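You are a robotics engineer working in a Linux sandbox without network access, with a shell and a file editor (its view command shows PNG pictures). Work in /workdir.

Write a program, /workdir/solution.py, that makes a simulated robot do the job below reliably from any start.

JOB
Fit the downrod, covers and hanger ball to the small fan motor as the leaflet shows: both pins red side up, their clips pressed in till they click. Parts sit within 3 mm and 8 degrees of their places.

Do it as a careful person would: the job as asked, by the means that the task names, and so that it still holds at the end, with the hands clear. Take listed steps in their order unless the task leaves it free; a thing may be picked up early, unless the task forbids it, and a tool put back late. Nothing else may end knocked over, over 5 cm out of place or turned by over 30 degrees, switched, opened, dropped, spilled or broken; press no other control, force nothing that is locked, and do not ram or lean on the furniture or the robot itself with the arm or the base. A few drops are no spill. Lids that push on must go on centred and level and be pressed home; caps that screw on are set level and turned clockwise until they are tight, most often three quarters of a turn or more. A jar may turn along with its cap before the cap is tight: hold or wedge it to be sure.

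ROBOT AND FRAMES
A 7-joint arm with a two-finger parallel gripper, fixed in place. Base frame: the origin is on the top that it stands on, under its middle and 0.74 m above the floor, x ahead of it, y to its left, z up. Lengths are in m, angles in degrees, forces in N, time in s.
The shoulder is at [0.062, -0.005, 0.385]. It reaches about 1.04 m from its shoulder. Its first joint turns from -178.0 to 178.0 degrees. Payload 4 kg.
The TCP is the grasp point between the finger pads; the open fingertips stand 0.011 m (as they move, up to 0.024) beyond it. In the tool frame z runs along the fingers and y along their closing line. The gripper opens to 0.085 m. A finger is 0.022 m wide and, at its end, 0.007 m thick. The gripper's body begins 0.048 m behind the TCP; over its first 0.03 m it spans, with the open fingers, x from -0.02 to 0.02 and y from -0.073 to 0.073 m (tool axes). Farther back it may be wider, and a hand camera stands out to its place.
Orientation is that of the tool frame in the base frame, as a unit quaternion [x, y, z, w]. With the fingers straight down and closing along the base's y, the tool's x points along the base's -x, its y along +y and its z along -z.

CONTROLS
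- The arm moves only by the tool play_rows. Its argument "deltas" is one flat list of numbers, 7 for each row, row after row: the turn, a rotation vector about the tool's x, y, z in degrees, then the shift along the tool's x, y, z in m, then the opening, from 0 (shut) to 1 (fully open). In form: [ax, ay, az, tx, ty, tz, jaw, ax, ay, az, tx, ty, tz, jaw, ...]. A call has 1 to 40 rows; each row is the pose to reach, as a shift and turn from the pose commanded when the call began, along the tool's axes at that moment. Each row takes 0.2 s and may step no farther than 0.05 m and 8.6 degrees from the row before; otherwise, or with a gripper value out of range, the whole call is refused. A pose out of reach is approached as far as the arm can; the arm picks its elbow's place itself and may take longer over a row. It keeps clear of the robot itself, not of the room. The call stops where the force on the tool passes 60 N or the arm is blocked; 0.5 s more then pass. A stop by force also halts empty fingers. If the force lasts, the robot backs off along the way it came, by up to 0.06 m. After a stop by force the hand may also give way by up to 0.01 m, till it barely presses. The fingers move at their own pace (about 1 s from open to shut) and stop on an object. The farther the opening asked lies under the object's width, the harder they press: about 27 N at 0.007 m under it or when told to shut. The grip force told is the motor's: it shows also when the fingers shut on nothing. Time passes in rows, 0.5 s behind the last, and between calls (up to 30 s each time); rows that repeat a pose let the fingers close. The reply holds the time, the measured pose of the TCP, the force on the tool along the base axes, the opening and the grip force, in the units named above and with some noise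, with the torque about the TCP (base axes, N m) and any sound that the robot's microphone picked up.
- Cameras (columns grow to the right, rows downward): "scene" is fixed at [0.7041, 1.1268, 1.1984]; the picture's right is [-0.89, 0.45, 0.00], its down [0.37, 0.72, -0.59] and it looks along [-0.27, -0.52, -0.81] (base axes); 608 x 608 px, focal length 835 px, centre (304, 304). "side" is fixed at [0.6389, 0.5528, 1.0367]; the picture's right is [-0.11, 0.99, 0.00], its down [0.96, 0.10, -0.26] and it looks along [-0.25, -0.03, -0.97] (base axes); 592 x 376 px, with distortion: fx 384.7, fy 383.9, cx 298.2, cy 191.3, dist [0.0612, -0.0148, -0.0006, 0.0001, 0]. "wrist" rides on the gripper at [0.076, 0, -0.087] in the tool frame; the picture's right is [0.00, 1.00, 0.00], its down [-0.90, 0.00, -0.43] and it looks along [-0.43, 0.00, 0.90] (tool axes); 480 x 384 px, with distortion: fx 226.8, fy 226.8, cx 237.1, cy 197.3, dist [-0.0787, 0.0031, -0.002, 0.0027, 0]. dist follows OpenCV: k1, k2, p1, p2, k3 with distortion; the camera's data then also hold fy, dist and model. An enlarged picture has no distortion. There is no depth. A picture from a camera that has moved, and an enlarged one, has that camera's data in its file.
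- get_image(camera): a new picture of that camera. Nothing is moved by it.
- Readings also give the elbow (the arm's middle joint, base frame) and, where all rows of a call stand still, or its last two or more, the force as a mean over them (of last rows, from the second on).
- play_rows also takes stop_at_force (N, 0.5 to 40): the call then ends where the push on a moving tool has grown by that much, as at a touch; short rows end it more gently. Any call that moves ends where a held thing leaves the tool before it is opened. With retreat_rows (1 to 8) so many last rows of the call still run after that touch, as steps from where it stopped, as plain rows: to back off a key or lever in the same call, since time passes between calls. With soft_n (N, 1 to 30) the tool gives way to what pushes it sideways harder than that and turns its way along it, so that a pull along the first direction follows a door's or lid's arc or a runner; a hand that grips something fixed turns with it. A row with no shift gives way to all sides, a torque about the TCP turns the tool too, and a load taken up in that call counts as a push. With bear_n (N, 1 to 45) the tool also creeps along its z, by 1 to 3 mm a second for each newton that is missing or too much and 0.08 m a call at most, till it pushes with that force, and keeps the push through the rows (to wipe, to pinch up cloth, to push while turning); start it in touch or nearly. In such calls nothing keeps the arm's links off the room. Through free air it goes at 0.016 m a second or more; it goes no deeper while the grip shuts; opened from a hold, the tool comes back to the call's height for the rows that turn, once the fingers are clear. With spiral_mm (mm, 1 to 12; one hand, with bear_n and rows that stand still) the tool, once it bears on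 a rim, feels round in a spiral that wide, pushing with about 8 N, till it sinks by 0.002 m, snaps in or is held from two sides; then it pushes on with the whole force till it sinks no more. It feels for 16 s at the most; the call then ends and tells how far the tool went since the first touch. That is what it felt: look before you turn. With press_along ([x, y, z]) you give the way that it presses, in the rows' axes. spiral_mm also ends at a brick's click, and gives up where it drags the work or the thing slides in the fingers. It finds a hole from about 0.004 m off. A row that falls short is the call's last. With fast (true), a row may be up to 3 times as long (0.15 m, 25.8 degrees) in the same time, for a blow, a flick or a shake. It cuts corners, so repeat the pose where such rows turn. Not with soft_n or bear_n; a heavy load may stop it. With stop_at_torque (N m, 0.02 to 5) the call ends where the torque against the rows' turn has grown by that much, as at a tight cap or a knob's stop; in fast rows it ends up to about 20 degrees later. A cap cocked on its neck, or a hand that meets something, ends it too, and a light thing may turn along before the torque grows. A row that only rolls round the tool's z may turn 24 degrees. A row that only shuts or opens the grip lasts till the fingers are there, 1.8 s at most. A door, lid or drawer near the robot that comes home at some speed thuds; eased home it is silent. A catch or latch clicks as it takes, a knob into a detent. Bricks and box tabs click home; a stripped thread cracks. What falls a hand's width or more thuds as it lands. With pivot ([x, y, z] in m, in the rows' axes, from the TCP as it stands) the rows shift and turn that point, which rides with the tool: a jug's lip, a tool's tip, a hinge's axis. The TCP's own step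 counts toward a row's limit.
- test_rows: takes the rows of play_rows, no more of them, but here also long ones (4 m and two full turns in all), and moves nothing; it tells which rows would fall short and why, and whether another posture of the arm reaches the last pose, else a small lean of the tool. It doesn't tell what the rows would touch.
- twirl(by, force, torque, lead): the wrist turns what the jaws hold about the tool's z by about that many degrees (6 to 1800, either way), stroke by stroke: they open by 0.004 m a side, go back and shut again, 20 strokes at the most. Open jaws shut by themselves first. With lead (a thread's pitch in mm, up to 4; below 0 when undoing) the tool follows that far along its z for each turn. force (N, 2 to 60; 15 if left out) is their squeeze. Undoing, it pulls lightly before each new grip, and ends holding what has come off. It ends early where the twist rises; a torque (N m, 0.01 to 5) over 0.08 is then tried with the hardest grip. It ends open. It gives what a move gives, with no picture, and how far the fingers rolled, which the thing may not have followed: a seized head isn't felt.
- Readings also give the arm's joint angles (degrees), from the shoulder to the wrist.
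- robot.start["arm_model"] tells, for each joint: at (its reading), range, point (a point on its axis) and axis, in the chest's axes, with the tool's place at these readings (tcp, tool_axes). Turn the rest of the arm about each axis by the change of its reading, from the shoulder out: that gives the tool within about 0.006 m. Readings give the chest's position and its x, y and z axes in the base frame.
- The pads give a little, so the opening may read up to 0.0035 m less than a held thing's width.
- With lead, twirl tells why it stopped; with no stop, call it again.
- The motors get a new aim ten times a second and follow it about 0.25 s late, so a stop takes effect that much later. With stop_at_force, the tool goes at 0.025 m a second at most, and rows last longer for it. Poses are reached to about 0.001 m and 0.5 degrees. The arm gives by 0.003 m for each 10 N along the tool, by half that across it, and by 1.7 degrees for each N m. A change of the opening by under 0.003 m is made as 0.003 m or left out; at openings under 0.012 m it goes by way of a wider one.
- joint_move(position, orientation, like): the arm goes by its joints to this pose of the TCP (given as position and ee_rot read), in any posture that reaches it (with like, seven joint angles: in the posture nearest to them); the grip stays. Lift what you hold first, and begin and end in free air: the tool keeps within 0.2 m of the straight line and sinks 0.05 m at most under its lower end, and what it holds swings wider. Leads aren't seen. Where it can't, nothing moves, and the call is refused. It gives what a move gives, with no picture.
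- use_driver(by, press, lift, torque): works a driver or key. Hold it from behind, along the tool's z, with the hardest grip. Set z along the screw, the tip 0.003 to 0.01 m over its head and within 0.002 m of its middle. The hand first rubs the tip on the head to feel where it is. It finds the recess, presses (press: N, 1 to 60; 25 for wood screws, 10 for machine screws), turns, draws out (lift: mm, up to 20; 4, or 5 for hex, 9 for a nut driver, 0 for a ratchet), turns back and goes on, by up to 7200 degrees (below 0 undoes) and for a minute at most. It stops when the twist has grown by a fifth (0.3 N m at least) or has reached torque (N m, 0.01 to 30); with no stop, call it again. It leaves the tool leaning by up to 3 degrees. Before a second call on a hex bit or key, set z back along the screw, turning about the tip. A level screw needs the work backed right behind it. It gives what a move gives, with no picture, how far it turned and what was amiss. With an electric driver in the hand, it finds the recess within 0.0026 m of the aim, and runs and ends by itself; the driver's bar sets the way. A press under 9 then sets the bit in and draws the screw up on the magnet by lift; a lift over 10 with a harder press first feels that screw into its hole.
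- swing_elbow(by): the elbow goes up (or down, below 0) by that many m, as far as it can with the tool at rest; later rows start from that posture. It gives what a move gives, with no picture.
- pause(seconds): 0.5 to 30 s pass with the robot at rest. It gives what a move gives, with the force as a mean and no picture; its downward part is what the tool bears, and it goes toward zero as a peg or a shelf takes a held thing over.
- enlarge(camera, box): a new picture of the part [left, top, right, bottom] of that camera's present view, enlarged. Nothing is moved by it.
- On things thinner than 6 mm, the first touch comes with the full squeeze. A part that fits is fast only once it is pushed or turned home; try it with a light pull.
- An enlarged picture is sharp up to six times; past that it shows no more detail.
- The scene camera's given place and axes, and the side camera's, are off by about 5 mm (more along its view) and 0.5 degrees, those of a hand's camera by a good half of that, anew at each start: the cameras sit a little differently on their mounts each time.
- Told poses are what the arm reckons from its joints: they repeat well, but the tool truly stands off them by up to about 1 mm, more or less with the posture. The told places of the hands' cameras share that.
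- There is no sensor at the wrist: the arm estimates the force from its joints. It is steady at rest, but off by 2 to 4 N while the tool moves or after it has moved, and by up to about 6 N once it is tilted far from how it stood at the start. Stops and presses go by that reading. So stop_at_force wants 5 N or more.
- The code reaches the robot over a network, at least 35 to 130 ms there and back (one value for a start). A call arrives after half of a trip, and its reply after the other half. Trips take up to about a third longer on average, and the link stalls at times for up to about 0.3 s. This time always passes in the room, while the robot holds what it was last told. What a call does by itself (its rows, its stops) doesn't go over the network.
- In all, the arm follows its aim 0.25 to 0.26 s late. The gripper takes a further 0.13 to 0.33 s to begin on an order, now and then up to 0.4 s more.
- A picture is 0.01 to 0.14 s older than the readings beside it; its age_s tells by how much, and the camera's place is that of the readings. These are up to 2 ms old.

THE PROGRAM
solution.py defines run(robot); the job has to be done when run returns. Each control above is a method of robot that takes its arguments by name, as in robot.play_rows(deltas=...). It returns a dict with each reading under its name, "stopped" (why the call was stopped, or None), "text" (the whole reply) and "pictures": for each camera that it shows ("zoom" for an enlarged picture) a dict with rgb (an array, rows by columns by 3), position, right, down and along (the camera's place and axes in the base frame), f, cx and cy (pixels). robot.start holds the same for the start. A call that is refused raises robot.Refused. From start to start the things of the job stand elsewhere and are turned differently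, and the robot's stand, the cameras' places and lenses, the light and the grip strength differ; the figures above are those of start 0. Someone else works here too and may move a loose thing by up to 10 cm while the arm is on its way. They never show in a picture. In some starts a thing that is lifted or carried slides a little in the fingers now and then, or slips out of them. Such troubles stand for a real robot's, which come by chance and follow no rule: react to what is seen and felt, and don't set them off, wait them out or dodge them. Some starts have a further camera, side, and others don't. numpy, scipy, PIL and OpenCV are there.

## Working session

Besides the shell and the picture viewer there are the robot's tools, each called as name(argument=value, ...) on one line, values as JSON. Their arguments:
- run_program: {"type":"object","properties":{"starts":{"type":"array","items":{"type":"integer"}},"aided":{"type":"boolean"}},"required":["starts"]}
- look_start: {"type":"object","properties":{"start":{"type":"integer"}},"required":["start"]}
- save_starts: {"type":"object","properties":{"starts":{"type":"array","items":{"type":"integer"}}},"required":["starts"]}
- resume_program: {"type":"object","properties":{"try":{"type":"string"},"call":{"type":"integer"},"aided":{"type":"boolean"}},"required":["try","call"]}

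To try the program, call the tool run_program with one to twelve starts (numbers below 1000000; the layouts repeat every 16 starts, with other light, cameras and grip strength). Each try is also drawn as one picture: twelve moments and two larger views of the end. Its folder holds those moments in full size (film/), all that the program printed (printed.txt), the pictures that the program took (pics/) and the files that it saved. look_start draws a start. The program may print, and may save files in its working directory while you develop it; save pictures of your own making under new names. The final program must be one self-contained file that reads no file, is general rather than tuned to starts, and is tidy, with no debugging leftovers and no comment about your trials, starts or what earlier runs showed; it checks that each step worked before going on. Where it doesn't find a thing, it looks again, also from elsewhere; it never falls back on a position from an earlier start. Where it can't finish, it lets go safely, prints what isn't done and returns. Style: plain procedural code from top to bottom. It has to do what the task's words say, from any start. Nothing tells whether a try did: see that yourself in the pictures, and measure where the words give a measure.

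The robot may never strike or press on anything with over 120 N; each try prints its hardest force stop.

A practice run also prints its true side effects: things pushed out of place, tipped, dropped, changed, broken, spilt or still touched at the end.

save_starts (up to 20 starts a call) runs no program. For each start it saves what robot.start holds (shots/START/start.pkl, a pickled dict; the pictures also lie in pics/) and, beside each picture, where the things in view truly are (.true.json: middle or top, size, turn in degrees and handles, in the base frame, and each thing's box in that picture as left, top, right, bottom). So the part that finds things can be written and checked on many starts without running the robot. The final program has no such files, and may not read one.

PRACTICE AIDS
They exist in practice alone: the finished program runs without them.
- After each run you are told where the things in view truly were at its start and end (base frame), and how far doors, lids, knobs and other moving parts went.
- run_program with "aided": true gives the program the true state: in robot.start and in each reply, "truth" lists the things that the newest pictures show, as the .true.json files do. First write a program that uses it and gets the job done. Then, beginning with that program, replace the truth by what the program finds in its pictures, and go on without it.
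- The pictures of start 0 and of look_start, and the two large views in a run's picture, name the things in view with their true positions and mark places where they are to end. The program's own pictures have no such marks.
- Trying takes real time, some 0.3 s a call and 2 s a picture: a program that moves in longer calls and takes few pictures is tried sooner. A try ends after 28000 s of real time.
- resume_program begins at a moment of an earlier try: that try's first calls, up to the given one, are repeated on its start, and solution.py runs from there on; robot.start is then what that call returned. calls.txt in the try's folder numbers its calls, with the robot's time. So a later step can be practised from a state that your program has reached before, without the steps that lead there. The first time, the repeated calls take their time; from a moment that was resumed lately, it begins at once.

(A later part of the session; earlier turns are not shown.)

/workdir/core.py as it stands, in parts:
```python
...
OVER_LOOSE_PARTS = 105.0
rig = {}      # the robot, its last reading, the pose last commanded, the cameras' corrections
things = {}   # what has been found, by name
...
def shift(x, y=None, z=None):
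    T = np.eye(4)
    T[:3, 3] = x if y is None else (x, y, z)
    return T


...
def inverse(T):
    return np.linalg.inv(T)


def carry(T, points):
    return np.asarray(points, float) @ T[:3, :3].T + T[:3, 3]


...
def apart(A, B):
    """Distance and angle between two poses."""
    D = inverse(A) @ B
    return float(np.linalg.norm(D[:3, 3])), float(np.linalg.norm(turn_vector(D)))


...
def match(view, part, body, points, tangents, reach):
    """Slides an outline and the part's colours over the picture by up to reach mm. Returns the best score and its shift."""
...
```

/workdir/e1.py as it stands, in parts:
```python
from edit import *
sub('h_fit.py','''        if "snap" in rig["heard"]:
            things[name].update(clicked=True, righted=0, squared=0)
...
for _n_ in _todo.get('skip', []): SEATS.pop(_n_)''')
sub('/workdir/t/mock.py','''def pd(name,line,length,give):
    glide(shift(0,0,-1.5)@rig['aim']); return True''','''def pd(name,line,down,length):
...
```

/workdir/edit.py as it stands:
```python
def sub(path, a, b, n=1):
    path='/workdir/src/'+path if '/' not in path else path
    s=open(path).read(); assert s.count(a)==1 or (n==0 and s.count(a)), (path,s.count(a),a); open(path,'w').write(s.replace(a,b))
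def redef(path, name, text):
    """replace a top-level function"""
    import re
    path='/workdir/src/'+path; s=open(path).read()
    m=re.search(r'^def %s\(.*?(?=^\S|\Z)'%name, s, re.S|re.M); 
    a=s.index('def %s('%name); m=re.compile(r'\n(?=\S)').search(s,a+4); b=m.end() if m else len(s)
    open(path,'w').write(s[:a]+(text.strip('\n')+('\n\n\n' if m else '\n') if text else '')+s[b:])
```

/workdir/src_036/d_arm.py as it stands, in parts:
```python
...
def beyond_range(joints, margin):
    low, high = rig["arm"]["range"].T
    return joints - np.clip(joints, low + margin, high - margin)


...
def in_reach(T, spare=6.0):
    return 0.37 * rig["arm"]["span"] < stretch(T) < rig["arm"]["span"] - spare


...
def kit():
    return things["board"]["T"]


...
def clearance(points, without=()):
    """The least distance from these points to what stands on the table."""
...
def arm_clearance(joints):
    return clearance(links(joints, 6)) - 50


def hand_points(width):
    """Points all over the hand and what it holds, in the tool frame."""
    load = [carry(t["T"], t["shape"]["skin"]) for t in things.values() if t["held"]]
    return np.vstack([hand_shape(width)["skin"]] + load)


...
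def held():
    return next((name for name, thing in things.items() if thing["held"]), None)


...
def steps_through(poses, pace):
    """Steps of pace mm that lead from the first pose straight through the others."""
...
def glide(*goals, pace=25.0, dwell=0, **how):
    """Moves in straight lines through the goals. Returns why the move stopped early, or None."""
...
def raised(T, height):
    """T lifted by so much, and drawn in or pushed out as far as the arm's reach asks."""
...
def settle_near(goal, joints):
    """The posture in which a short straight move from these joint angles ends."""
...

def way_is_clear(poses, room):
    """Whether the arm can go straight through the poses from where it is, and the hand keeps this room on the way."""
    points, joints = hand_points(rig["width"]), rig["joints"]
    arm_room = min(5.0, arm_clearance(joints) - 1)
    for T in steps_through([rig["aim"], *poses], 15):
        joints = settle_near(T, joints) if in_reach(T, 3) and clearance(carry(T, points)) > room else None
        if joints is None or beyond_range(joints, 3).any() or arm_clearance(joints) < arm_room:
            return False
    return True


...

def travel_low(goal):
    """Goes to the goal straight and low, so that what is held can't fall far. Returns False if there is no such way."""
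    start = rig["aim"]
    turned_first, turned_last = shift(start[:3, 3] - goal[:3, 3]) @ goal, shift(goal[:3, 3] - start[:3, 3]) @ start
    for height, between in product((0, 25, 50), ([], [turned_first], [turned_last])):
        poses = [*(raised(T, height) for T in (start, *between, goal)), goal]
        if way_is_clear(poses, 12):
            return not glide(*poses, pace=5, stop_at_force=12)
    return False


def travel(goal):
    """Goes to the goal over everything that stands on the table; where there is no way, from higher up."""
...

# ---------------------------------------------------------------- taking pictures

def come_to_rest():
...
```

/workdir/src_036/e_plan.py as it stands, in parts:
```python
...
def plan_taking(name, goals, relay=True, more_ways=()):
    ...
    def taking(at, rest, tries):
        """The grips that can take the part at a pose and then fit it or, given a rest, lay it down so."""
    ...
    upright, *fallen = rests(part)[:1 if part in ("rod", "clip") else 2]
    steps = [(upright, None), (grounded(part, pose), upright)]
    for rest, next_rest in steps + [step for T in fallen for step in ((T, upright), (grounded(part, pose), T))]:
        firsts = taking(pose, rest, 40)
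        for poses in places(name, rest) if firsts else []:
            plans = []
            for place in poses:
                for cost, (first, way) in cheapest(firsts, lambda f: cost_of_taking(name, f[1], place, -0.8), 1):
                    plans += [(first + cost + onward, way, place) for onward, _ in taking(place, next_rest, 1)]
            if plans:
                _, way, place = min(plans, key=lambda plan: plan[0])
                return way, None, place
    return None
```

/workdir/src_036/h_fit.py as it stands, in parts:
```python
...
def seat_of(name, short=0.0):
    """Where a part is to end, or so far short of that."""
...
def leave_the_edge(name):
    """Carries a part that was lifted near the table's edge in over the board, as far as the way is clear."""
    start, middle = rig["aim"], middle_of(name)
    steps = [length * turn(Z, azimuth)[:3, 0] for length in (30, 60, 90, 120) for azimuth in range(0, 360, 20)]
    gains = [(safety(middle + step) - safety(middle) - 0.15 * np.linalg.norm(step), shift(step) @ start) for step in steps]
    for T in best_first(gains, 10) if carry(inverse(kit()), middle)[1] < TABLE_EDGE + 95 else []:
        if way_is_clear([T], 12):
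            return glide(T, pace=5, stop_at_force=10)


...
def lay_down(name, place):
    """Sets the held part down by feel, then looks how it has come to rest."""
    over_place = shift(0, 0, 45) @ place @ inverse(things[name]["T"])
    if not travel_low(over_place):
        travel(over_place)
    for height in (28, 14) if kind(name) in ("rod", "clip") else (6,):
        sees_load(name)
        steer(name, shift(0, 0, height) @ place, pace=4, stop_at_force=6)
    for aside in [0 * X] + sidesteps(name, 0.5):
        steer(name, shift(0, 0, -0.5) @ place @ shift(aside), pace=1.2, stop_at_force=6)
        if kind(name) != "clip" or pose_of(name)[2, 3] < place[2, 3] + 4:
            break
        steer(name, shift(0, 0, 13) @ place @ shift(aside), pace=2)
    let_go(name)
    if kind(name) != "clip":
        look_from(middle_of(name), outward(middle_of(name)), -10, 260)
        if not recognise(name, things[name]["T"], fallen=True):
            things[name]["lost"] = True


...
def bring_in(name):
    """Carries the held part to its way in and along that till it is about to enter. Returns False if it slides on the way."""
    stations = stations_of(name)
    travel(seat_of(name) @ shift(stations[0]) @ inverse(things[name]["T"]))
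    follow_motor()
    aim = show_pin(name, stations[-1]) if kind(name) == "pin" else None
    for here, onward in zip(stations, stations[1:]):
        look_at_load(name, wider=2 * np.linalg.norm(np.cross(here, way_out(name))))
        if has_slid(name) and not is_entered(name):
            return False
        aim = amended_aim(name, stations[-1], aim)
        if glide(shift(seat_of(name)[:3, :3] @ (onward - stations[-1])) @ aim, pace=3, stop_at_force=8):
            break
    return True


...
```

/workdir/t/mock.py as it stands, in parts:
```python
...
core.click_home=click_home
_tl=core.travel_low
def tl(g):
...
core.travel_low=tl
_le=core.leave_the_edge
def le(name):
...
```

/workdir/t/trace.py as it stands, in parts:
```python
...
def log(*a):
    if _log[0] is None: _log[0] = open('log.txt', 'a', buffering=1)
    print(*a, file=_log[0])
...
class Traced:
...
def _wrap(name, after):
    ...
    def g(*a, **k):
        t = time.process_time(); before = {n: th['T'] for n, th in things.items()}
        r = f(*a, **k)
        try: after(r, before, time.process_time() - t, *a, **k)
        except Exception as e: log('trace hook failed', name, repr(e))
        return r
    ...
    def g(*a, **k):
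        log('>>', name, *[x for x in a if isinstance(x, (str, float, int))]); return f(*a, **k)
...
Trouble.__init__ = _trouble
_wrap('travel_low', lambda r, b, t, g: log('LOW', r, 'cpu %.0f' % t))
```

```bash
cd /workdir; grep -h "^LOW" runs/03[3-6]*/log.txt | cut -d' ' -f1-2 | sort | uniq -c; for f in $(grep -l "^LOW False" runs/03[3-6]*/log.txt); do echo $f; grep -B14 -A6 "^LOW False" $f | grep -E "^ #.*(play|joint)|LOW|lay_down" | cut -c1-150 | head -9; done 2>/dev/null | head -70
```

```text
     13 LOW False
     35 LOW True
runs/033_start237/log.txt
 #641 play_ {'stop_at_force': 15} t 907.2 [ 55.4   0.3 246.4] [  1.9   9.4 178.8] F [8.3 0.3 0.6] w 12.0   
 #642 play_ {'stop_at_force': 15} t 910.2 [ 68.3  -0.1 244.6] [  1.8  10.1 178.9] F [-2.3 -0.6  0.6] w 12.0   
>> lay_down upper pin
LOW False cpu 1
 #643 play_  t 915.4 [ 68.7  -0.8 308.2] [  1.8  10.1 178.9] F [-3.  -1.3 -0.2] w 12.0   
 #644 joint  t 917.7 [  86.6 -151.2  309.7] [-24.9   2.3 179.5] F [-1.8 -0.1  0.7] w 12.0   [13 52  0 42  1 88  7]
 #645 play_  t 920.3 [  87.2 -151.4   84.7] [-24.9   2.2 179.4] F [-2.8 -1.4  1.3] w 12.0   
runs/033_start244/log.txt
 #518 play_ {'stop_at_force': 8} t 866.2 [312.3  97.4  36.9] [  7.5 -44.2 169.6] F [ 1.6 -2.5  0.7] w 22.1   
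 #519 play_  t 867.5 [312.3  97.4  36.9] [  7.5 -44.2 169.6] F [ 1.6 -2.5  0.8] w 10.8   
 #520 play_ {'stop_at_force': 20} t 869.3 [311.8  97.3  50.6] [  7.5 -44.2 169.6] F [ 1.3 -2.1 -0.1] w 10.8   
 #521 play_  t 871.5 [312.6  97.2  82.1] [  7.5 -44.2 169.6] F [ 1.5 -2.5 -0.2] w 10.8   
>> lay_down upper pin
LOW False cpu 2
 #525 play_  t 878.2 [312.6  97.7 219.8] [  7.4 -44.1 169.7] F [-0.3 -1.7 -0.7] w 10.8   
 #527 play_  t 883.5 [  62.5 -160.2  220. ] [ 11.5 -44.  171.1] F [ 1.3 -1.3  0.3] w 10.8   
 #528 play_  t 885.2 [  62.5 -160.4   82. ] [ 11.6 -44.  170.8] F [ 2.3 -1.5  0.6] w 10.8   
runs/033_start246/log.txt
 #487 play_ {'stop_at_force': 8} t 775.5 [ -17.2 -146.9   38.5] [-121.1   35.1  172.7] F [-0.1  0.4  1.4] w 22.1   
 #488 play_  t 776.9 [ -17.3 -146.8   38.3] [-121.1   35.1  172.7] F [-0.4  0.4  1.2] w 10.9   
 #489 play_ {'stop_at_force': 20} t 778.7 [ -17.7 -146.5   51.7] [-121.1   35.   172.6] F [-0.1 -0.7  1. ] w 10.9   
 #490 play_  t 780.9 [ -17.7 -146.6   83.3] [-121.1   35.   172.6] F [0.6 0.7 0.4] w 10.9   
>> lay_down upper pin
LOW False cpu 2
 #494 play_  t 791.9 [ -17.4 -146.6  430.6] [-119.6   21.1  176.1] F [ 0.9  0.8 -0.2] w 10.9   
 #496 play_  t 798.9 [ 104.4 -141.   429.8] [ 40.4  34.3 171.7] F [-1.9  0.2 -2.6] w 10.9   
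 #497 play_  t 802.6 [ 105.2 -141.3   84.6] [ 40.5  34.2 171.7] F [-0.8  2.2 -0.8] w 10.9   
runs/033_start247/log.txt
 #600 play_ {'stop_at_force': 15} t 939.5 [ 62.1   0.9 254.1] [  1.3  -1.2 178.9] F [10.3 -0.2 -0.9] w 12.1   
 #601 play_ {'stop_at_force': 15} t 941.6 [ 66.5   0.2 251.7] [  1.1  -0.1 179. ] F [-0.2 -1.8 -0.7] w 12.1   
>> lay_down upper pin
LOW False cpu 0
 #602 play_  t 946.1 [ 67.1   0.4 341.4] [  1.1  -0.2 178.9] F [ 1.3  0.6 -1. ] w 12.1   
 #603 joint  t 948.7 [ -64.3 -159.3  340.2] [-50.   -6.6 178.9] F [ 1.4 -2.3 -1.4] w 12.1   [44 29 -2 80  3 64 -7]
 #604 play_  t 951.5 [ -63.3 -159.5   86.9] [-49.9  -6.6 178.9] F [ 1.5 -0.5 -1.1] w 12.1   
runs/035_start248/log.txt
 #123 play_ {'stop_at_force': 8} t 179.2 [ 239.7 -210.8   34.9] [ -11.8  -30.5 -157. ] F [ 0.6 -2.1  0.3] w 22.4   
 #124 play_  t 180.5 [ 239.7 -211.    35.3] [ -11.8  -30.6 -157.1] F [ 0.6 -1.5  0.6] w 10.9   
 #125 play_ {'stop_at_force': 20} t 182.3 [ 239.7 -211.6   48.8] [ -11.8  -30.6 -157.1] F [ 0.8 -1.2  0. ] w 10.9   
 #126 play_  t 184.5 [ 239.3 -210.8   80.1] [ -11.8  -30.6 -157.1] F [ 0.4 -1.8  1.2] w 10.9   
 #127 play_ {'stop_at_force': 10} t 188.7 [ 290.5 -136.9   79.4] [ -11.8  -30.5 -157.1] F [ 1.1 -2.5  1.3] w 10.9   
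>> lay_down lower pin
LOW False cpu 1
 #131 play_  t 193.2 [ 291.  -137.7  152.7] [ -11.8  -30.6 -157.2] F [-0.1 -1.2  2.1] w 2.6 STOP row 4: the held thing left the tool; th  
 #132 play_  t 195.6 [ 290.7 -137.4  202.5] [ -11.8  -30.6 -157.2] F [ 0.5 -1.9  0.9] w 2.6   
runs/036_start255/log.txt
 #472 play_ {'stop_at_force': 8} t 752.1 [ 249.5 -183.    44.5] [ -34.8  -25.4 -158.1] F [-1.5  0.2  0.5] w 22.4   
 #473 play_  t 753.5 [ 249.5 -182.9   44.4] [ -34.8  -25.4 -158.1] F [-1.4  0.2  0.5] w 10.9   
 #474 play_ {'stop_at_force': 20} t 755.5 [ 249.3 -183.    58.1] [ -34.8  -25.4 -158.1] F [-1.5  1.  -0.2] w 10.9   
 #475 play_  t 757.5 [ 249.1 -182.6   89.8] [ -34.7  -25.3 -158.4] F [-1.1  0.3 -0. ] w 10.9   
 #476 play_ {'stop_at_force': 10} t 762.0 [249.3 -92.4  89.3] [ -34.7  -25.4 -158.2] F [-1.5 -0.   1.3] w 10.9   
>> lay_down upper pin
LOW False cpu 2
 #480 play_  t 768.5 [248.6 -92.5 249.4] [ -34.6  -25.2 -158.3] F [-0.6 -0.8 -0.7] w 10.9   
 #481 joint  t 772.5 [ -64.3 -130.1  249.8] [ -83.8  -26.  -171.4] F [ 0.2 -0.3 -1.4] w 10.9   [ 89  32  50 115 -39  21  -8]
runs/036_start258/log.txt
 #134 play_ {'stop_at_force': 8} t 180.1 [ 86.9   2.3 124.9] [  0.3  28.5 178.6] F [-1.4 -0.5 -1.7] w 12.0   
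>> lay_down lower pin
LOW False cpu 0
 #138 play_  t 188.9 [ 87.2   2.6 338.8] [  0.4  28.5 178.6] F [-1.5  1.1 -2.4] w 12.0   
 #139 joint  t 197.7 [  45.3 -149.7  337.4] [-163.    26.1  179.3] F [-1.6  0.1 -1.8] w 2.9 STOP ing left the tool; the commanded pose i {'heard': 'th
 #140 play_  t 200.8 [  44.9 -149.3  388. ] [-163.    26.2  179.1] F [ 0.3  1.3 -3.2] w 2.9   
 #141 joint  t 208.2 [ 63.1 -11.7 340.4] [166.8 -34.8 179.9] F [-1.1 -0.5 -2.2] w 2.9   [-15   5  -1 126   0  13   0]
runs/036_start260/log.txt
 #725 play_ {'stop_at_force': 8} t 1137.0 [315.5  98.2  41.8] [  6.  -36.7 170.1] F [-0.4 -1.3 -0.6] w 22.1   
 #726 play_  t 1138.2 [315.7  98.3  42. ] [  6.  -36.7 170.1] F [-0.3 -1.4 -0.5] w 10.9   
 #727 play_ {'stop_at_force': 20} t 1140.0 [315.4  98.3  55.6] [  6.  -36.7 170.1] F [-0.4 -1.4 -1.1] w 10.9   
 #728 play_  t 1142.1 [315.3  98.1  86.5] [  6.  -36.7 170.1] F [-1.5 -0.5 -1. ] w 10.9   
>> lay_down upper pin
```

```bash
cd /workdir; cat > t/carry.py <<'EOF'
# the carries of bring_in: start, top height, length, turn and posture change
import sys,glob,re,numpy as np
def nums(s): return [float(x) for x in re.findall(r'-?\d+\.?\d*',s)]
rows={}
for b in sys.argv[1:]:
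  for d in sorted(glob.glob(f'runs/{b}_start*')):
    on=None; last=None
    for l in open(d+'/log.txt'):
        if l.startswith('>> bring_in'): on=l[12:].strip(); P=[last]; jm=0; continue
        m=re.match(r' #\d+ (play_|joint).*? t ([\d.]+) \[([^\]]*)\] \[([^\]]*)\]',l)
        if m:
            last=(float(m[2]),np.array(nums(m[3])),nums(m[4]))
            if on: P.append(last); jm+=m[1]=='joint'
        if on and ('pause' in l or 'TROUBLE' in l):
            if 'pause' in l: rows.setdefault(on,[]).append((max(p[1][2] for p in P),sum(np.linalg.norm(a[1]-b[1]) for a,b in zip(P,P[1:])),P[-1][0]-P[0][0],jm,P[-1][1][2],abs((P[-1][2][0]-P[0][2][0]+180)%360-180)))
            on=None
for k,v in rows.items():
    v=np.array(v); print('%-11s n %d top %.0f length %.0f time %.0f joint moves %.1f (none in %d) end z %.0f turn %s'%(k,len(v),*v.mean(0)[:4],(v[:,3]==0).sum(),v[:,4].mean(),np.sort(v[:,5]).round().astype(int)[::2]))
EOF
python3 -m t.carry 033 036
```

```text
rod         n 24 top 340 length 362 time 7 joint moves 1.0 (none in 0) end z 301 turn [24 25 25 25 25 25 25 25 25 25 25 25]
lower pin   n 25 top 328 length 601 time 14 joint moves 0.8 (none in 5) end z 126 turn [  0  30  35  49  84  84  94  99 112 132 142 144 166]
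lower clip  n 27 top 332 length 506 time 10 joint moves 1.0 (none in 0) end z 188 turn [0 0 0 0 0 0 1 1 1 1 1 1 2 2]
cover       n 24 top 406 length 603 time 13 joint moves 0.9 (none in 6) end z 355 turn [ 0  1  4 13 15 15 28 30 30 59 89 90]
ring        n 23 top 354 length 588 time 14 joint moves 0.7 (none in 10) end z 287 turn [  5  12  15  31  35  46  51  59  89 104 120 180]
canopy      n 25 top 369 length 498 time 13 joint moves 1.0 (none in 0) end z 326 turn [  0   1  14  75  89 105 119 120 134 135 136 149 151]
ball        n 24 top 364 length 556 time 11 joint moves 1.0 (none in 0) end z 320 turn [ 0 28 28 29 29 31 31 31 31 31 31 32]
upper pin   n 25 top 326 length 462 time 13 joint moves 1.0 (none in 0) end z 248 turn [  0   8  24  31  36  46  53  55  66  79  87 121 154]
upper clip  n 24 top 340 length 392 time 9 joint moves 1.0 (none in 0) end z 317 turn [0 0 0 0 0 1 1 1 1 2 2 2]
```

```bash
cd /workdir; cat > e1_.py <<'EOF'
from edit import *
redef('d_arm.py', 'way_is_clear', '''def way_is_clear(poses, rooms):
    """Whether the arm can go straight from where it is through the poses, the hand keeping so much room on the way to each."""
    points, joints = hand_points(rig["width"]), rig["joints"]
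    arm_room = min(5.0, arm_clearance(joints) - 1)
    for last, goal, room in zip([rig["aim"], *poses], poses, rooms):
        for T in steps_through([last, goal], 15):
            joints = settle_near(T, joints) if in_reach(T, 3) and clearance(carry(T, points)) > room else None
            if joints is None or beyond_range(joints, 3).any() or arm_clearance(joints) < arm_room:
                return False
    return not beyond_range(joints, 20)[::2].any()
''')
redef('d_arm.py', 'travel_low', '''def low_way(goal, floor, room):
    """Poses that lead nearly straight to the goal, over this height and this far from things; None if there are none."""
    points, ends = hand_points(rig["width"]), (rig["aim"], goal)
    rises = [max(0.0, floor - carry(T, points)[:, 2].min()) for T in ends]
    for more in sorted(product((0, 25, 60, 110), repeat=2), key=sum):
        first, last = (raised(T, height) for T, height in zip(ends, np.add(rises, more)))
        step = shift(last[:3, 3] - first[:3, 3])
        for between in first, inverse(step) @ last, step @ first:
            if way_is_clear([first, between, last, goal], [3, room, room, 3]):
                return first, between, last, goal
    return None
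''')
sub('d_arm.py', '''# ---------------------------------------------------------------- taking pictures
''', '''def travel_low(goal, floor, room, **how):
    """Goes to the goal by a short and low way if there is one, so that what is held can't fall far."""
    poses, rig["drift"] = low_way(goal, floor, room), np.eye(4)
    if poses is None or glide(*poses, **how):
        travel(goal)


# ---------------------------------------------------------------- taking pictures
''')
sub('h_fit.py', 'if way_is_clear([T], 12):', 'if way_is_clear([T], [12]):')
sub('h_fit.py', '''    over_place = shift(0, 0, 45) @ place @ inverse(things[name]["T"])
    if not travel_low(over_place):
        travel(over_place)
''', '''    travel_low(shift(0, 0, 45) @ place @ inverse(things[name]["T"]), 0, 12, pace=5, stop_at_force=12)
''')
sub('h_fit.py', '''    travel(seat_of(name) @ shift(stations[0]) @ inverse(things[name]["T"]))
''', '''    travel_low(seat_of(name) @ shift(stations[0]) @ inverse(things[name]["T"]), OVER_LOOSE_PARTS, 20)
''')
sub('e_plan.py', '''plans += [(first + cost + onward, way, place) for onward, _ in taking(place, next_rest, 1)]''',
'''cost += first + 0.4 * apart(pose, place)[1]
                    plans += [(cost + onward, way, place) for onward, _ in taking(place, next_rest, 1)]''')
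EOF
python3 e1_.py; rm e1_.py
python3 - <<'EOF'
import re
s=open('/workdir/t/mock.py').read()
a=s.index('_tl=core.travel_low'); b=s.index('_le=core.leave_the_edge')
s=s[:a]+'''_tl=core.low_way
def tl(g,floor,room):
    t=time.process_time(); a=carry(inverse(kit()),rig['aim'][:3,3]); r=_tl(g,floor,room); print('    low',held(),r and [int(T[2,3]) for T in r],a.round(),carry(inverse(kit()),g[:3,3]).round(),'turn %.0f'%apart(g,rig['aim'])[1],'cpu %.0f'%(time.process_time()-t)); return r
core.low_way=tl
'''+s[b:]
open('/workdir/t/mock.py','w').write(s)
s=open('/workdir/t/trace.py').read()
s=s.replace("_wrap('travel_low', lambda r, b, t, g: log('LOW', r, 'cpu %.0f' % t))","_wrap('low_way', lambda r, b, t, g, *a: log('LOW', held(), r and [int(T[2, 3]) for T in r], 'cpu %.0f' % t))")
open('/workdir/t/trace.py','w').write(s)
EOF
./build.sh t/full.py; (timeout 560 python3 -m t.mock 0 2 4 6 > /tmp/m1.txt 2>&1 &  timeout 560 python3 -m t.mock 1 3 12 14 > /tmp/m2.txt 2>&1; wait); cat /tmp/m1.txt /tmp/m2.txt | grep -v "edge\|stations" | cut -c1-150
```

```text
layout 0
    low rod [253, 253, 301, 301] [175.  65. 203.] [ -0.   0. 302.] turn 25 cpu 0
    lower pin short   w 12 [18.61  0.   18.61] [  0.  18. 180.]
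    low lower pin [140, 140, 156, 125] [210. 113.  83.] [ 93.   0. 126.] turn 143 cpu 1
    low lower clip [151, 151, 247, 187] [-145.  -91.  105.] [-52.  25. 187.] turn 1 cpu 2
    low cover [192, 192, 463, 353] [177. -16. 141.] [ -8.   5. 354.] turn 2 cpu 5
    low ring [153, 153, 310, 285] [-269. -102.   77.] [ -5.   3. 286.] turn 47 cpu 2
    low canopy [166, 324, 324, 324] [-145.   56.  116.] [  0.  61. 325.] turn 97 cpu 1
    low ball [158, 158, 379, 319] [273.  56. 108.] [-48.  -0. 320.] turn 30 cpu 3
    low upper pin [144, 144, 306, 246] [148. -90.  84.] [ 90.  -0. 246.] turn 83 cpu 2
    low upper clip [162, 162, 317, 317] [-205. -111.  115.] [-52.   5. 317.] turn 1 cpu 0
   least {'lower pin': (0.4, 'push', 'push_through'), 'lower clip': (-0.4, 'set_jaws', 'sj'), 'ring': (0.6, 'push', 'slide_home'), 'upper pin': (0.4, 
   bad [] cpu 97
layout 2
    low rod [253, 253, 301, 301] [175.  65. 203.] [ -0.   0. 302.] turn 25 cpu 0
    low lower pin [132, 132, 157, 125] [332.  73.  81.] [ 95.  -0. 125.] turn 100 cpu 1
    low lower clip [151, 151, 247, 187] [-145.  -91.  105.] [-52.  25. 187.] turn 1 cpu 2
    low cover [193, 193, 415, 355] [ 195. -115.  143.] [  7.  -2. 355.] turn 88 cpu 2
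    low ring [153, 153, 310, 285] [-273.  -96.   77.] [  6.  -2. 286.] turn 13 cpu 3
    low canopy [166, 166, 384, 324] [-217.   20.  116.] [ 16. -59. 325.] turn 10 cpu 6
    low ball [158, 158, 320, 320] [275.  55. 108.] [ 45.  -0. 320.] turn 30 cpu 0
    low upper pin [244, 244, 357, 247] [-157.  -53.   84.] [ 86.  -0. 248.] turn 81 cpu 10
    low upper clip [162, 162, 317, 317] [-205. -111.  115.] [-52.   5. 317.] turn 1 cpu 0
   least {'lower pin': (0.2, 'set_jaws', 'sj'), 'lower clip': (-0.4, 'set_jaws', 'sj'), 'ring': (0.6, 'push', 'slide_home'), 'upper pin': (0.4, 'push'
   bad [] cpu 105
layout 4
    low rod [253, 253, 301, 301] [175.  65. 203.] [ -0.  -0. 302.] turn 25 cpu 0
    low lower pin [137, 137, 157, 125] [126. -83.  83.] [ 95.  -0. 125.] turn 113 cpu 1
    low lower clip [151, 151, 247, 187] [-145.  -91.  105.] [-52.  25. 187.] turn 1 cpu 2
    low cover [193, 193, 415, 355] [245. -99. 143.] [ -6.   4. 355.] turn 7 cpu 3
    low ring [135, 345, 345, 285] [-134. -112.   76.] [ -6.  -0. 286.] turn 61 cpu 1
    low canopy [166, 324, 324, 324] [-272. -106.  116.] [-16.  59. 325.] turn 150 cpu 1
    low ball [158, 158, 379, 319] [273.  56. 108.] [-48.  -0. 320.] turn 30 cpu 3
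    upper pin relay [  81.39 -155.83   16.51] [-85.   -6.6   0. ] makeshift w 11 [  5.5  -19.83  21.25] [ 90. -45. 180.]
    low upper pin [193, 193, 193, 83] [313.  98.  83.] [  62. -161.   83.] turn 5 cpu 9
    low upper pin [134, 134, 306, 246] [ 181. -100.   83.] [ 90.  -0. 246.] turn 85 cpu 3
    low upper clip [162, 162, 317, 317] [-205. -111.  115.] [-52.   5. 317.] turn 1 cpu 0
   least {'lower pin': (0.4, 'push', 'push_through'), 'lower clip': (-0.4, 'set_jaws', 'sj'), 'ring': (0.6, 'push', 'slide_home'), 'upper pin': (0.4, 
   bad [] cpu 117
layout 6
    low rod [253, 253, 301, 301] [175.  65. 203.] [ -0.   0. 302.] turn 25 cpu 0
    lower pin relay [ 115.35 -115.89   16.51] [15.  -6.6  0. ]  w 12 [11.5   0.   21.75] [  0.   0. 180.]
    low lower pin [83, 83, 84, 84] [206.  23.  84.] [ 124. -114.   84.] turn 9 cpu 0
    low lower pin [133, 133, 157, 125] [ 133. -111.   82.] [ 95.  -0. 125.] turn 16 cpu 1
    low lower clip [151, 151, 247, 187] [-145.  -91.  105.] [-52.  25. 187.] turn 1 cpu 2
    low cover [193, 380, 380, 355] [315. -61. 143.] [ -4.   6. 355.] turn 36 cpu 2
    low ring [128, 345, 345, 285] [-138. -122.   77.] [ -6.  -0. 286.] turn 101 cpu 2
    low canopy [166, 324, 324, 324] [-188.  -34.  116.] [ -0.  61. 325.] turn 132 cpu 2
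    low ball [158, 158, 380, 320] [275.  55. 108.] [-45.  -0. 320.] turn 30 cpu 4
    upper pin relay [  68.76 -128.76   16.51] [135.   -6.6   0. ] makeshift w 11 [ 5.5  17.14 22.73] [ 90.  35. 180.]
    low upper pin [83, 83, 84, 84] [ -17. -147.   84.] [  55. -139.   85.] turn 18 cpu 0
    low upper pin [135, 135, 307, 247] [161. -54.  84.] [ 85.  -0. 248.] turn 135 cpu 5
    low upper clip [162, 162, 317, 317] [-205. -111.  115.] [-52.   5. 317.] turn 1 cpu 0
   least {'lower pin': (0.4, 'push', 'push_through'), 'lower clip': (-0.4, 'set_jaws', 'sj'), 'ring': (0.6, 'push', 'slide_home'), 'upper pin': (0.4, 
   bad [] cpu 134
layout 1
    low rod [253, 253, 301, 301] [175.  65. 203.] [  0.   0. 302.] turn 25 cpu 0
    lower pin relay [  65.06 -145.44   16.51] [-160.    -6.6    0. ]  w 12 [ 0.98 -0.   21.27] [180.  12. 180.]
    low lower pin [81, 81, 82, 82] [ 111. -110.   82.] [  66. -145.   83.] turn 44 cpu 0
    low lower pin [133, 133, 157, 125] [ 132. -121.   82.] [ 95.   0. 125.] turn 160 cpu 1
    low lower clip [151, 151, 247, 187] [-145.  -91.  105.] [-52.  25. 187.] turn 1 cpu 2
    low cover [303, 303, 415, 355] [ 355. -102.  143.] [  0.   7. 355.] turn 66 cpu 14
    low ring None [-131. -115.   77.] [ -6.   0. 286.] turn 84 cpu 1
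    ring held z 485 up -0.25 dq 107 [-35   9   9 130   0 -35   0]
    ring held z 485 up -0.25 dq 107 [-56  10   0 129 107 -37 -65]
    low canopy [166, 324, 324, 324] [-192.   -8.  116.] [  0.  61. 325.] turn 135 cpu 1
    low ball [158, 158, 380, 320] [275.  55. 108.] [-45.   0. 320.] turn 30 cpu 3
    low upper pin [134, 134, 307, 247] [308.  -6.  84.] [ 86.   0. 248.] turn 51 cpu 3
    low upper clip [162, 162, 317, 317] [-205. -111.  115.] [-52.   5. 317.] turn 1 cpu 0
   least {'lower pin': (0.4, 'push', 'push_through'), 'lower clip': (-0.4, 'set_jaws', 'sj'), 'ring': (0.6, 'push', 'slide_home'), 'upper pin': (0.4, 
   bad [] cpu 128
layout 3
    low rod [253, 253, 301, 301] [175.  65. 203.] [ -0.  -0. 302.] turn 25 cpu 0
    lower pin relay [  95.83 -141.39   16.51] [-5.  -6.6 -0. ] makeshift w 11 [  5.5  -12.93  25.36] [-90.  25. 180.]
    low lower pin [77, 77, 87, 87] [ 133. -137.   77.] [  97. -154.   87.] turn 7 cpu 0
    low lower pin [133, 133, 157, 125] [ 114. -143.   82.] [ 95.  -0. 125.] turn 8 cpu 1
    low lower clip [154, 154, 249, 189] [-145.  -94.  107.] [-52.  23. 190.] turn 1 cpu 3
    low cover [218, 380, 380, 355] [289. -96. 143.] [ -0.   7. 355.] turn 63 cpu 4
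    low ring [161, 395, 395, 285] [-113. -135.   77.] [ -2.   6. 286.] turn 23 cpu 6
    low canopy [166, 324, 324, 324] [-199.  -47.  116.] [-16.  59. 325.] turn 145 cpu 1
    low ball [158, 158, 380, 320] [275.  55. 108.] [-45.  -0. 320.] turn 30 cpu 3
    low upper pin [134, 134, 307, 247] [312.  -6.  84.] [ 85.  -0. 248.] turn 11 cpu 2
    low upper clip [162, 162, 317, 317] [-205. -111.  115.] [-52.   5. 317.] turn 1 cpu 0
   least {'lower pin': (0.4, 'push', 'push_through'), 'lower clip': (-0.6, 'set_jaws', 'sj'), 'ring': (0.6, 'push', 'slide_home'), 'upper pin': (0.4, 
   bad [] cpu 117
layout 12
    low rod [253, 253, 301, 301] [175.  65. 203.] [  0.  -0. 302.] turn 25 cpu 0
    lower pin relay [133.02 -70.88  16.51] [35.  -6.6  0. ]  w 12 [11.5  -0.   23.25] [180.   0. 180.]
    low lower pin [84, 84, 85, 85] [208. 130.  85.] [140. -66.  86.] turn 65 cpu 0
    low lower pin None [148. -60.  82.] [ 95.  -0. 125.] turn 36 cpu 10
    low lower clip [151, 151, 247, 187] [-145.  -91.  105.] [-52.  25. 187.] turn 1 cpu 2
    low cover [217, 413, 413, 353] [ 145. -101.  141.] [  9.  -2. 354.] turn 106 cpu 4
    low ring [136, 345, 345, 285] [  54. -149.   76.] [  6.  -2. 286.] turn 62 cpu 3
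    low canopy [166, 166, 384, 324] [-189.   -2.  116.] [ 16. -59. 325.] turn 12 cpu 3
    low ball [158, 158, 320, 320] [275.  55. 108.] [ 45.   0. 320.] turn 30 cpu 0
    upper pin relay [ -70.88 -126.98   16.51] [55.  -6.6 -0. ] makeshift w 11 [  5.5  -17.14  22.73] [-90.  35. 180.]
    low upper pin [83, 83, 84, 84] [ -98. -149.   84.] [ -55. -134.   85.] turn 59 cpu 0
    low upper pin [195, 195, 357, 247] [-120.  -94.   84.] [ 85.   0. 248.] turn 55 cpu 10
    low upper clip [160, 160, 315, 315] [-205. -107.  114.] [-52.  10. 316.] turn 1 cpu 0
   least {'lower pin': (0.4, 'push', 'push_through'), 'lower clip': (-0.4, 'set_jaws', 'sj'), 'ring': (0.6, 'push', 'slide_home'), 'upper pin': (0.4, 
   bad [] cpu 151
layout 14
    low rod [253, 253, 301, 301] [175.  65. 203.] [  0.   0. 302.] turn 25 cpu 0
    low lower pin [143, 143, 156, 122] [179. -68.  83.] [ 98.   0. 123.] turn 138 cpu 1
    low lower clip [151, 151, 247, 187] [-145.  -91.  105.] [-52.  25. 187.] turn 1 cpu 2
    low cover [218, 218, 380, 355] [291. -99. 143.] [ -7.   2. 355.] turn 16 cpu 4
    low ring [153, 345, 345, 285] [-137. -114.   77.] [ -6.   2. 286.] turn 80 cpu 4
    low canopy [166, 324, 324, 324] [-157.    6.  116.] [  0.  61. 325.] turn 127 cpu 1
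    low ball [183, 183, 345, 320] [275.  55. 108.] [-39.  22. 320.] turn 30 cpu 4
    low upper pin [133, 133, 306, 246] [ 190. -103.   82.] [ 90.   0. 246.] turn 6 cpu 2
    low upper clip [162, 162, 317, 317] [-205. -111.  115.] [-52.   5. 317.] turn 1 cpu 0
   least {'lower pin': (-0.8, 'set_jaws', 'sj'), 'lower clip': (-0.4, 'set_jaws', 'sj'), 'ring': (0.6, 'push', 'slide_home'), 'upper pin': (0.4, 'push
   bad [] cpu 111
```

```bash
cd /workdir && ls && cat build.sh && wc -l src/*.py && diff -r src src_036 | head -200
```

```text
__pycache__
build.sh
core.py
dev.py
e1.py
edit.py
lg.py
lib0.py
mont.py
ov.py
pics
resume.txt
runs
shots
sl.sh
solution.py
src
src_015
src_016
src_017
src_019
src_025
src_026
src_027
src_029
src_030
src_031
src_032
src_033
src_036
src_v1
src_v2
start0
stress.json
sv.py
t
tab.py
v
#!/bin/bash
# build.sh [test.py]: concatenates src into solution.py (with dev tracing and a test's run() if given); always refreshes core.py
cd /workdir; cat src/*.py > core.py
if [ -n "$1" ]; then cat core.py t/trace.py $1 > solution.py; else cp core.py solution.py; fi
python3 -m py_compile solution.py
   114 src/a_head.py
   136 src/b_shapes.py
    88 src/b_shapes2.py
   283 src/c_vision.py
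   433 src/d_arm.py
   279 src/e_plan.py
    93 src/f_kit.py
   256 src/g_find.py
   953 src/h_fit.py
  2635 total
diff -r src/d_arm.py src_036/d_arm.py
268,269c268,269
< def way_is_clear(poses, rooms):
<     """Whether the arm can go straight from where it is through the poses, the hand keeping so much room on the way to each."""
---
> def way_is_clear(poses, room):
>     """Whether the arm can go straight through the poses from where it is, and the hand keeps this room on the way."""
272,277c272,276
<     for last, goal, room in zip([rig["aim"], *poses], poses, rooms):
<         for T in steps_through([last, goal], 15):
<             joints = settle_near(T, joints) if in_reach(T, 3) and clearance(carry(T, points)) > room else None
<             if joints is None or beyond_range(joints, 3).any() or arm_clearance(joints) < arm_room:
<                 return False
<     return not beyond_range(joints, 20)[::2].any()
---
>     for T in steps_through([rig["aim"], *poses], 15):
>         joints = settle_near(T, joints) if in_reach(T, 3) and clearance(carry(T, points)) > room else None
>         if joints is None or beyond_range(joints, 3).any() or arm_clearance(joints) < arm_room:
>             return False
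>     return True
317,327c316,324
< def low_way(goal, floor, room):
<     """Poses that lead nearly straight to the goal, over this height and this far from things; None if there are none."""
<     points, ends = hand_points(rig["width"]), (rig["aim"], goal)
<     rises = [max(0.0, floor - carry(T, points)[:, 2].min()) for T in ends]
<     for more in sorted(product((0, 25, 60, 110), repeat=2), key=sum):
<         first, last = (raised(T, height) for T, height in zip(ends, np.add(rises, more)))
<         step = shift(last[:3, 3] - first[:3, 3])
<         for between in first, inverse(step) @ last, step @ first:
<             if way_is_clear([first, between, last, goal], [3, room, room, 3]):
<                 return first, between, last, goal
<     return None
---
> def travel_low(goal):
>     """Goes to the goal straight and low, so that what is held can't fall far. Returns False if there is no such way."""
>     start = rig["aim"]
>     turned_first, turned_last = shift(start[:3, 3] - goal[:3, 3]) @ goal, shift(goal[:3, 3] - start[:3, 3]) @ start
>     for height, between in product((0, 25, 50), ([], [turned_first], [turned_last])):
>         poses = [*(raised(T, height) for T in (start, *between, goal)), goal]
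>         if way_is_clear(poses, 12):
>             return not glide(*poses, pace=5, stop_at_force=12)
>     return False
349,355d345
< 
< 
< def travel_low(goal, floor, room, **how):
<     """Goes to the goal by a short and low way if there is one, so that what is held can't fall far."""
<     poses, rig["drift"] = low_way(goal, floor, room), np.eye(4)
<     if poses is None or glide(*poses, **how):
<         travel(goal)
diff -r src/e_plan.py src_036/e_plan.py
272,273c272
<                     cost += first + 0.4 * apart(pose, place)[1]
<                     plans += [(cost + onward, way, place) for onward, _ in taking(place, next_rest, 1)]
---
>                     plans += [(first + cost + onward, way, place) for onward, _ in taking(place, next_rest, 1)]
diff -r src/h_fit.py src_036/h_fit.py
417c417
<         if way_is_clear([T], [12]):
---
>         if way_is_clear([T], 12):
429c429,431
<     travel_low(shift(0, 0, 45) @ place @ inverse(things[name]["T"]), 0, 12, pace=5, stop_at_force=12)
---
>     over_place = shift(0, 0, 45) @ place @ inverse(things[name]["T"])
>     if not travel_low(over_place):
>         travel(over_place)
621c623
<     travel_low(seat_of(name) @ shift(stations[0]) @ inverse(things[name]["T"]), OVER_LOOSE_PARTS, 20)
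---
>     travel(seat_of(name) @ shift(stations[0]) @ inverse(things[name]["T"]))
```

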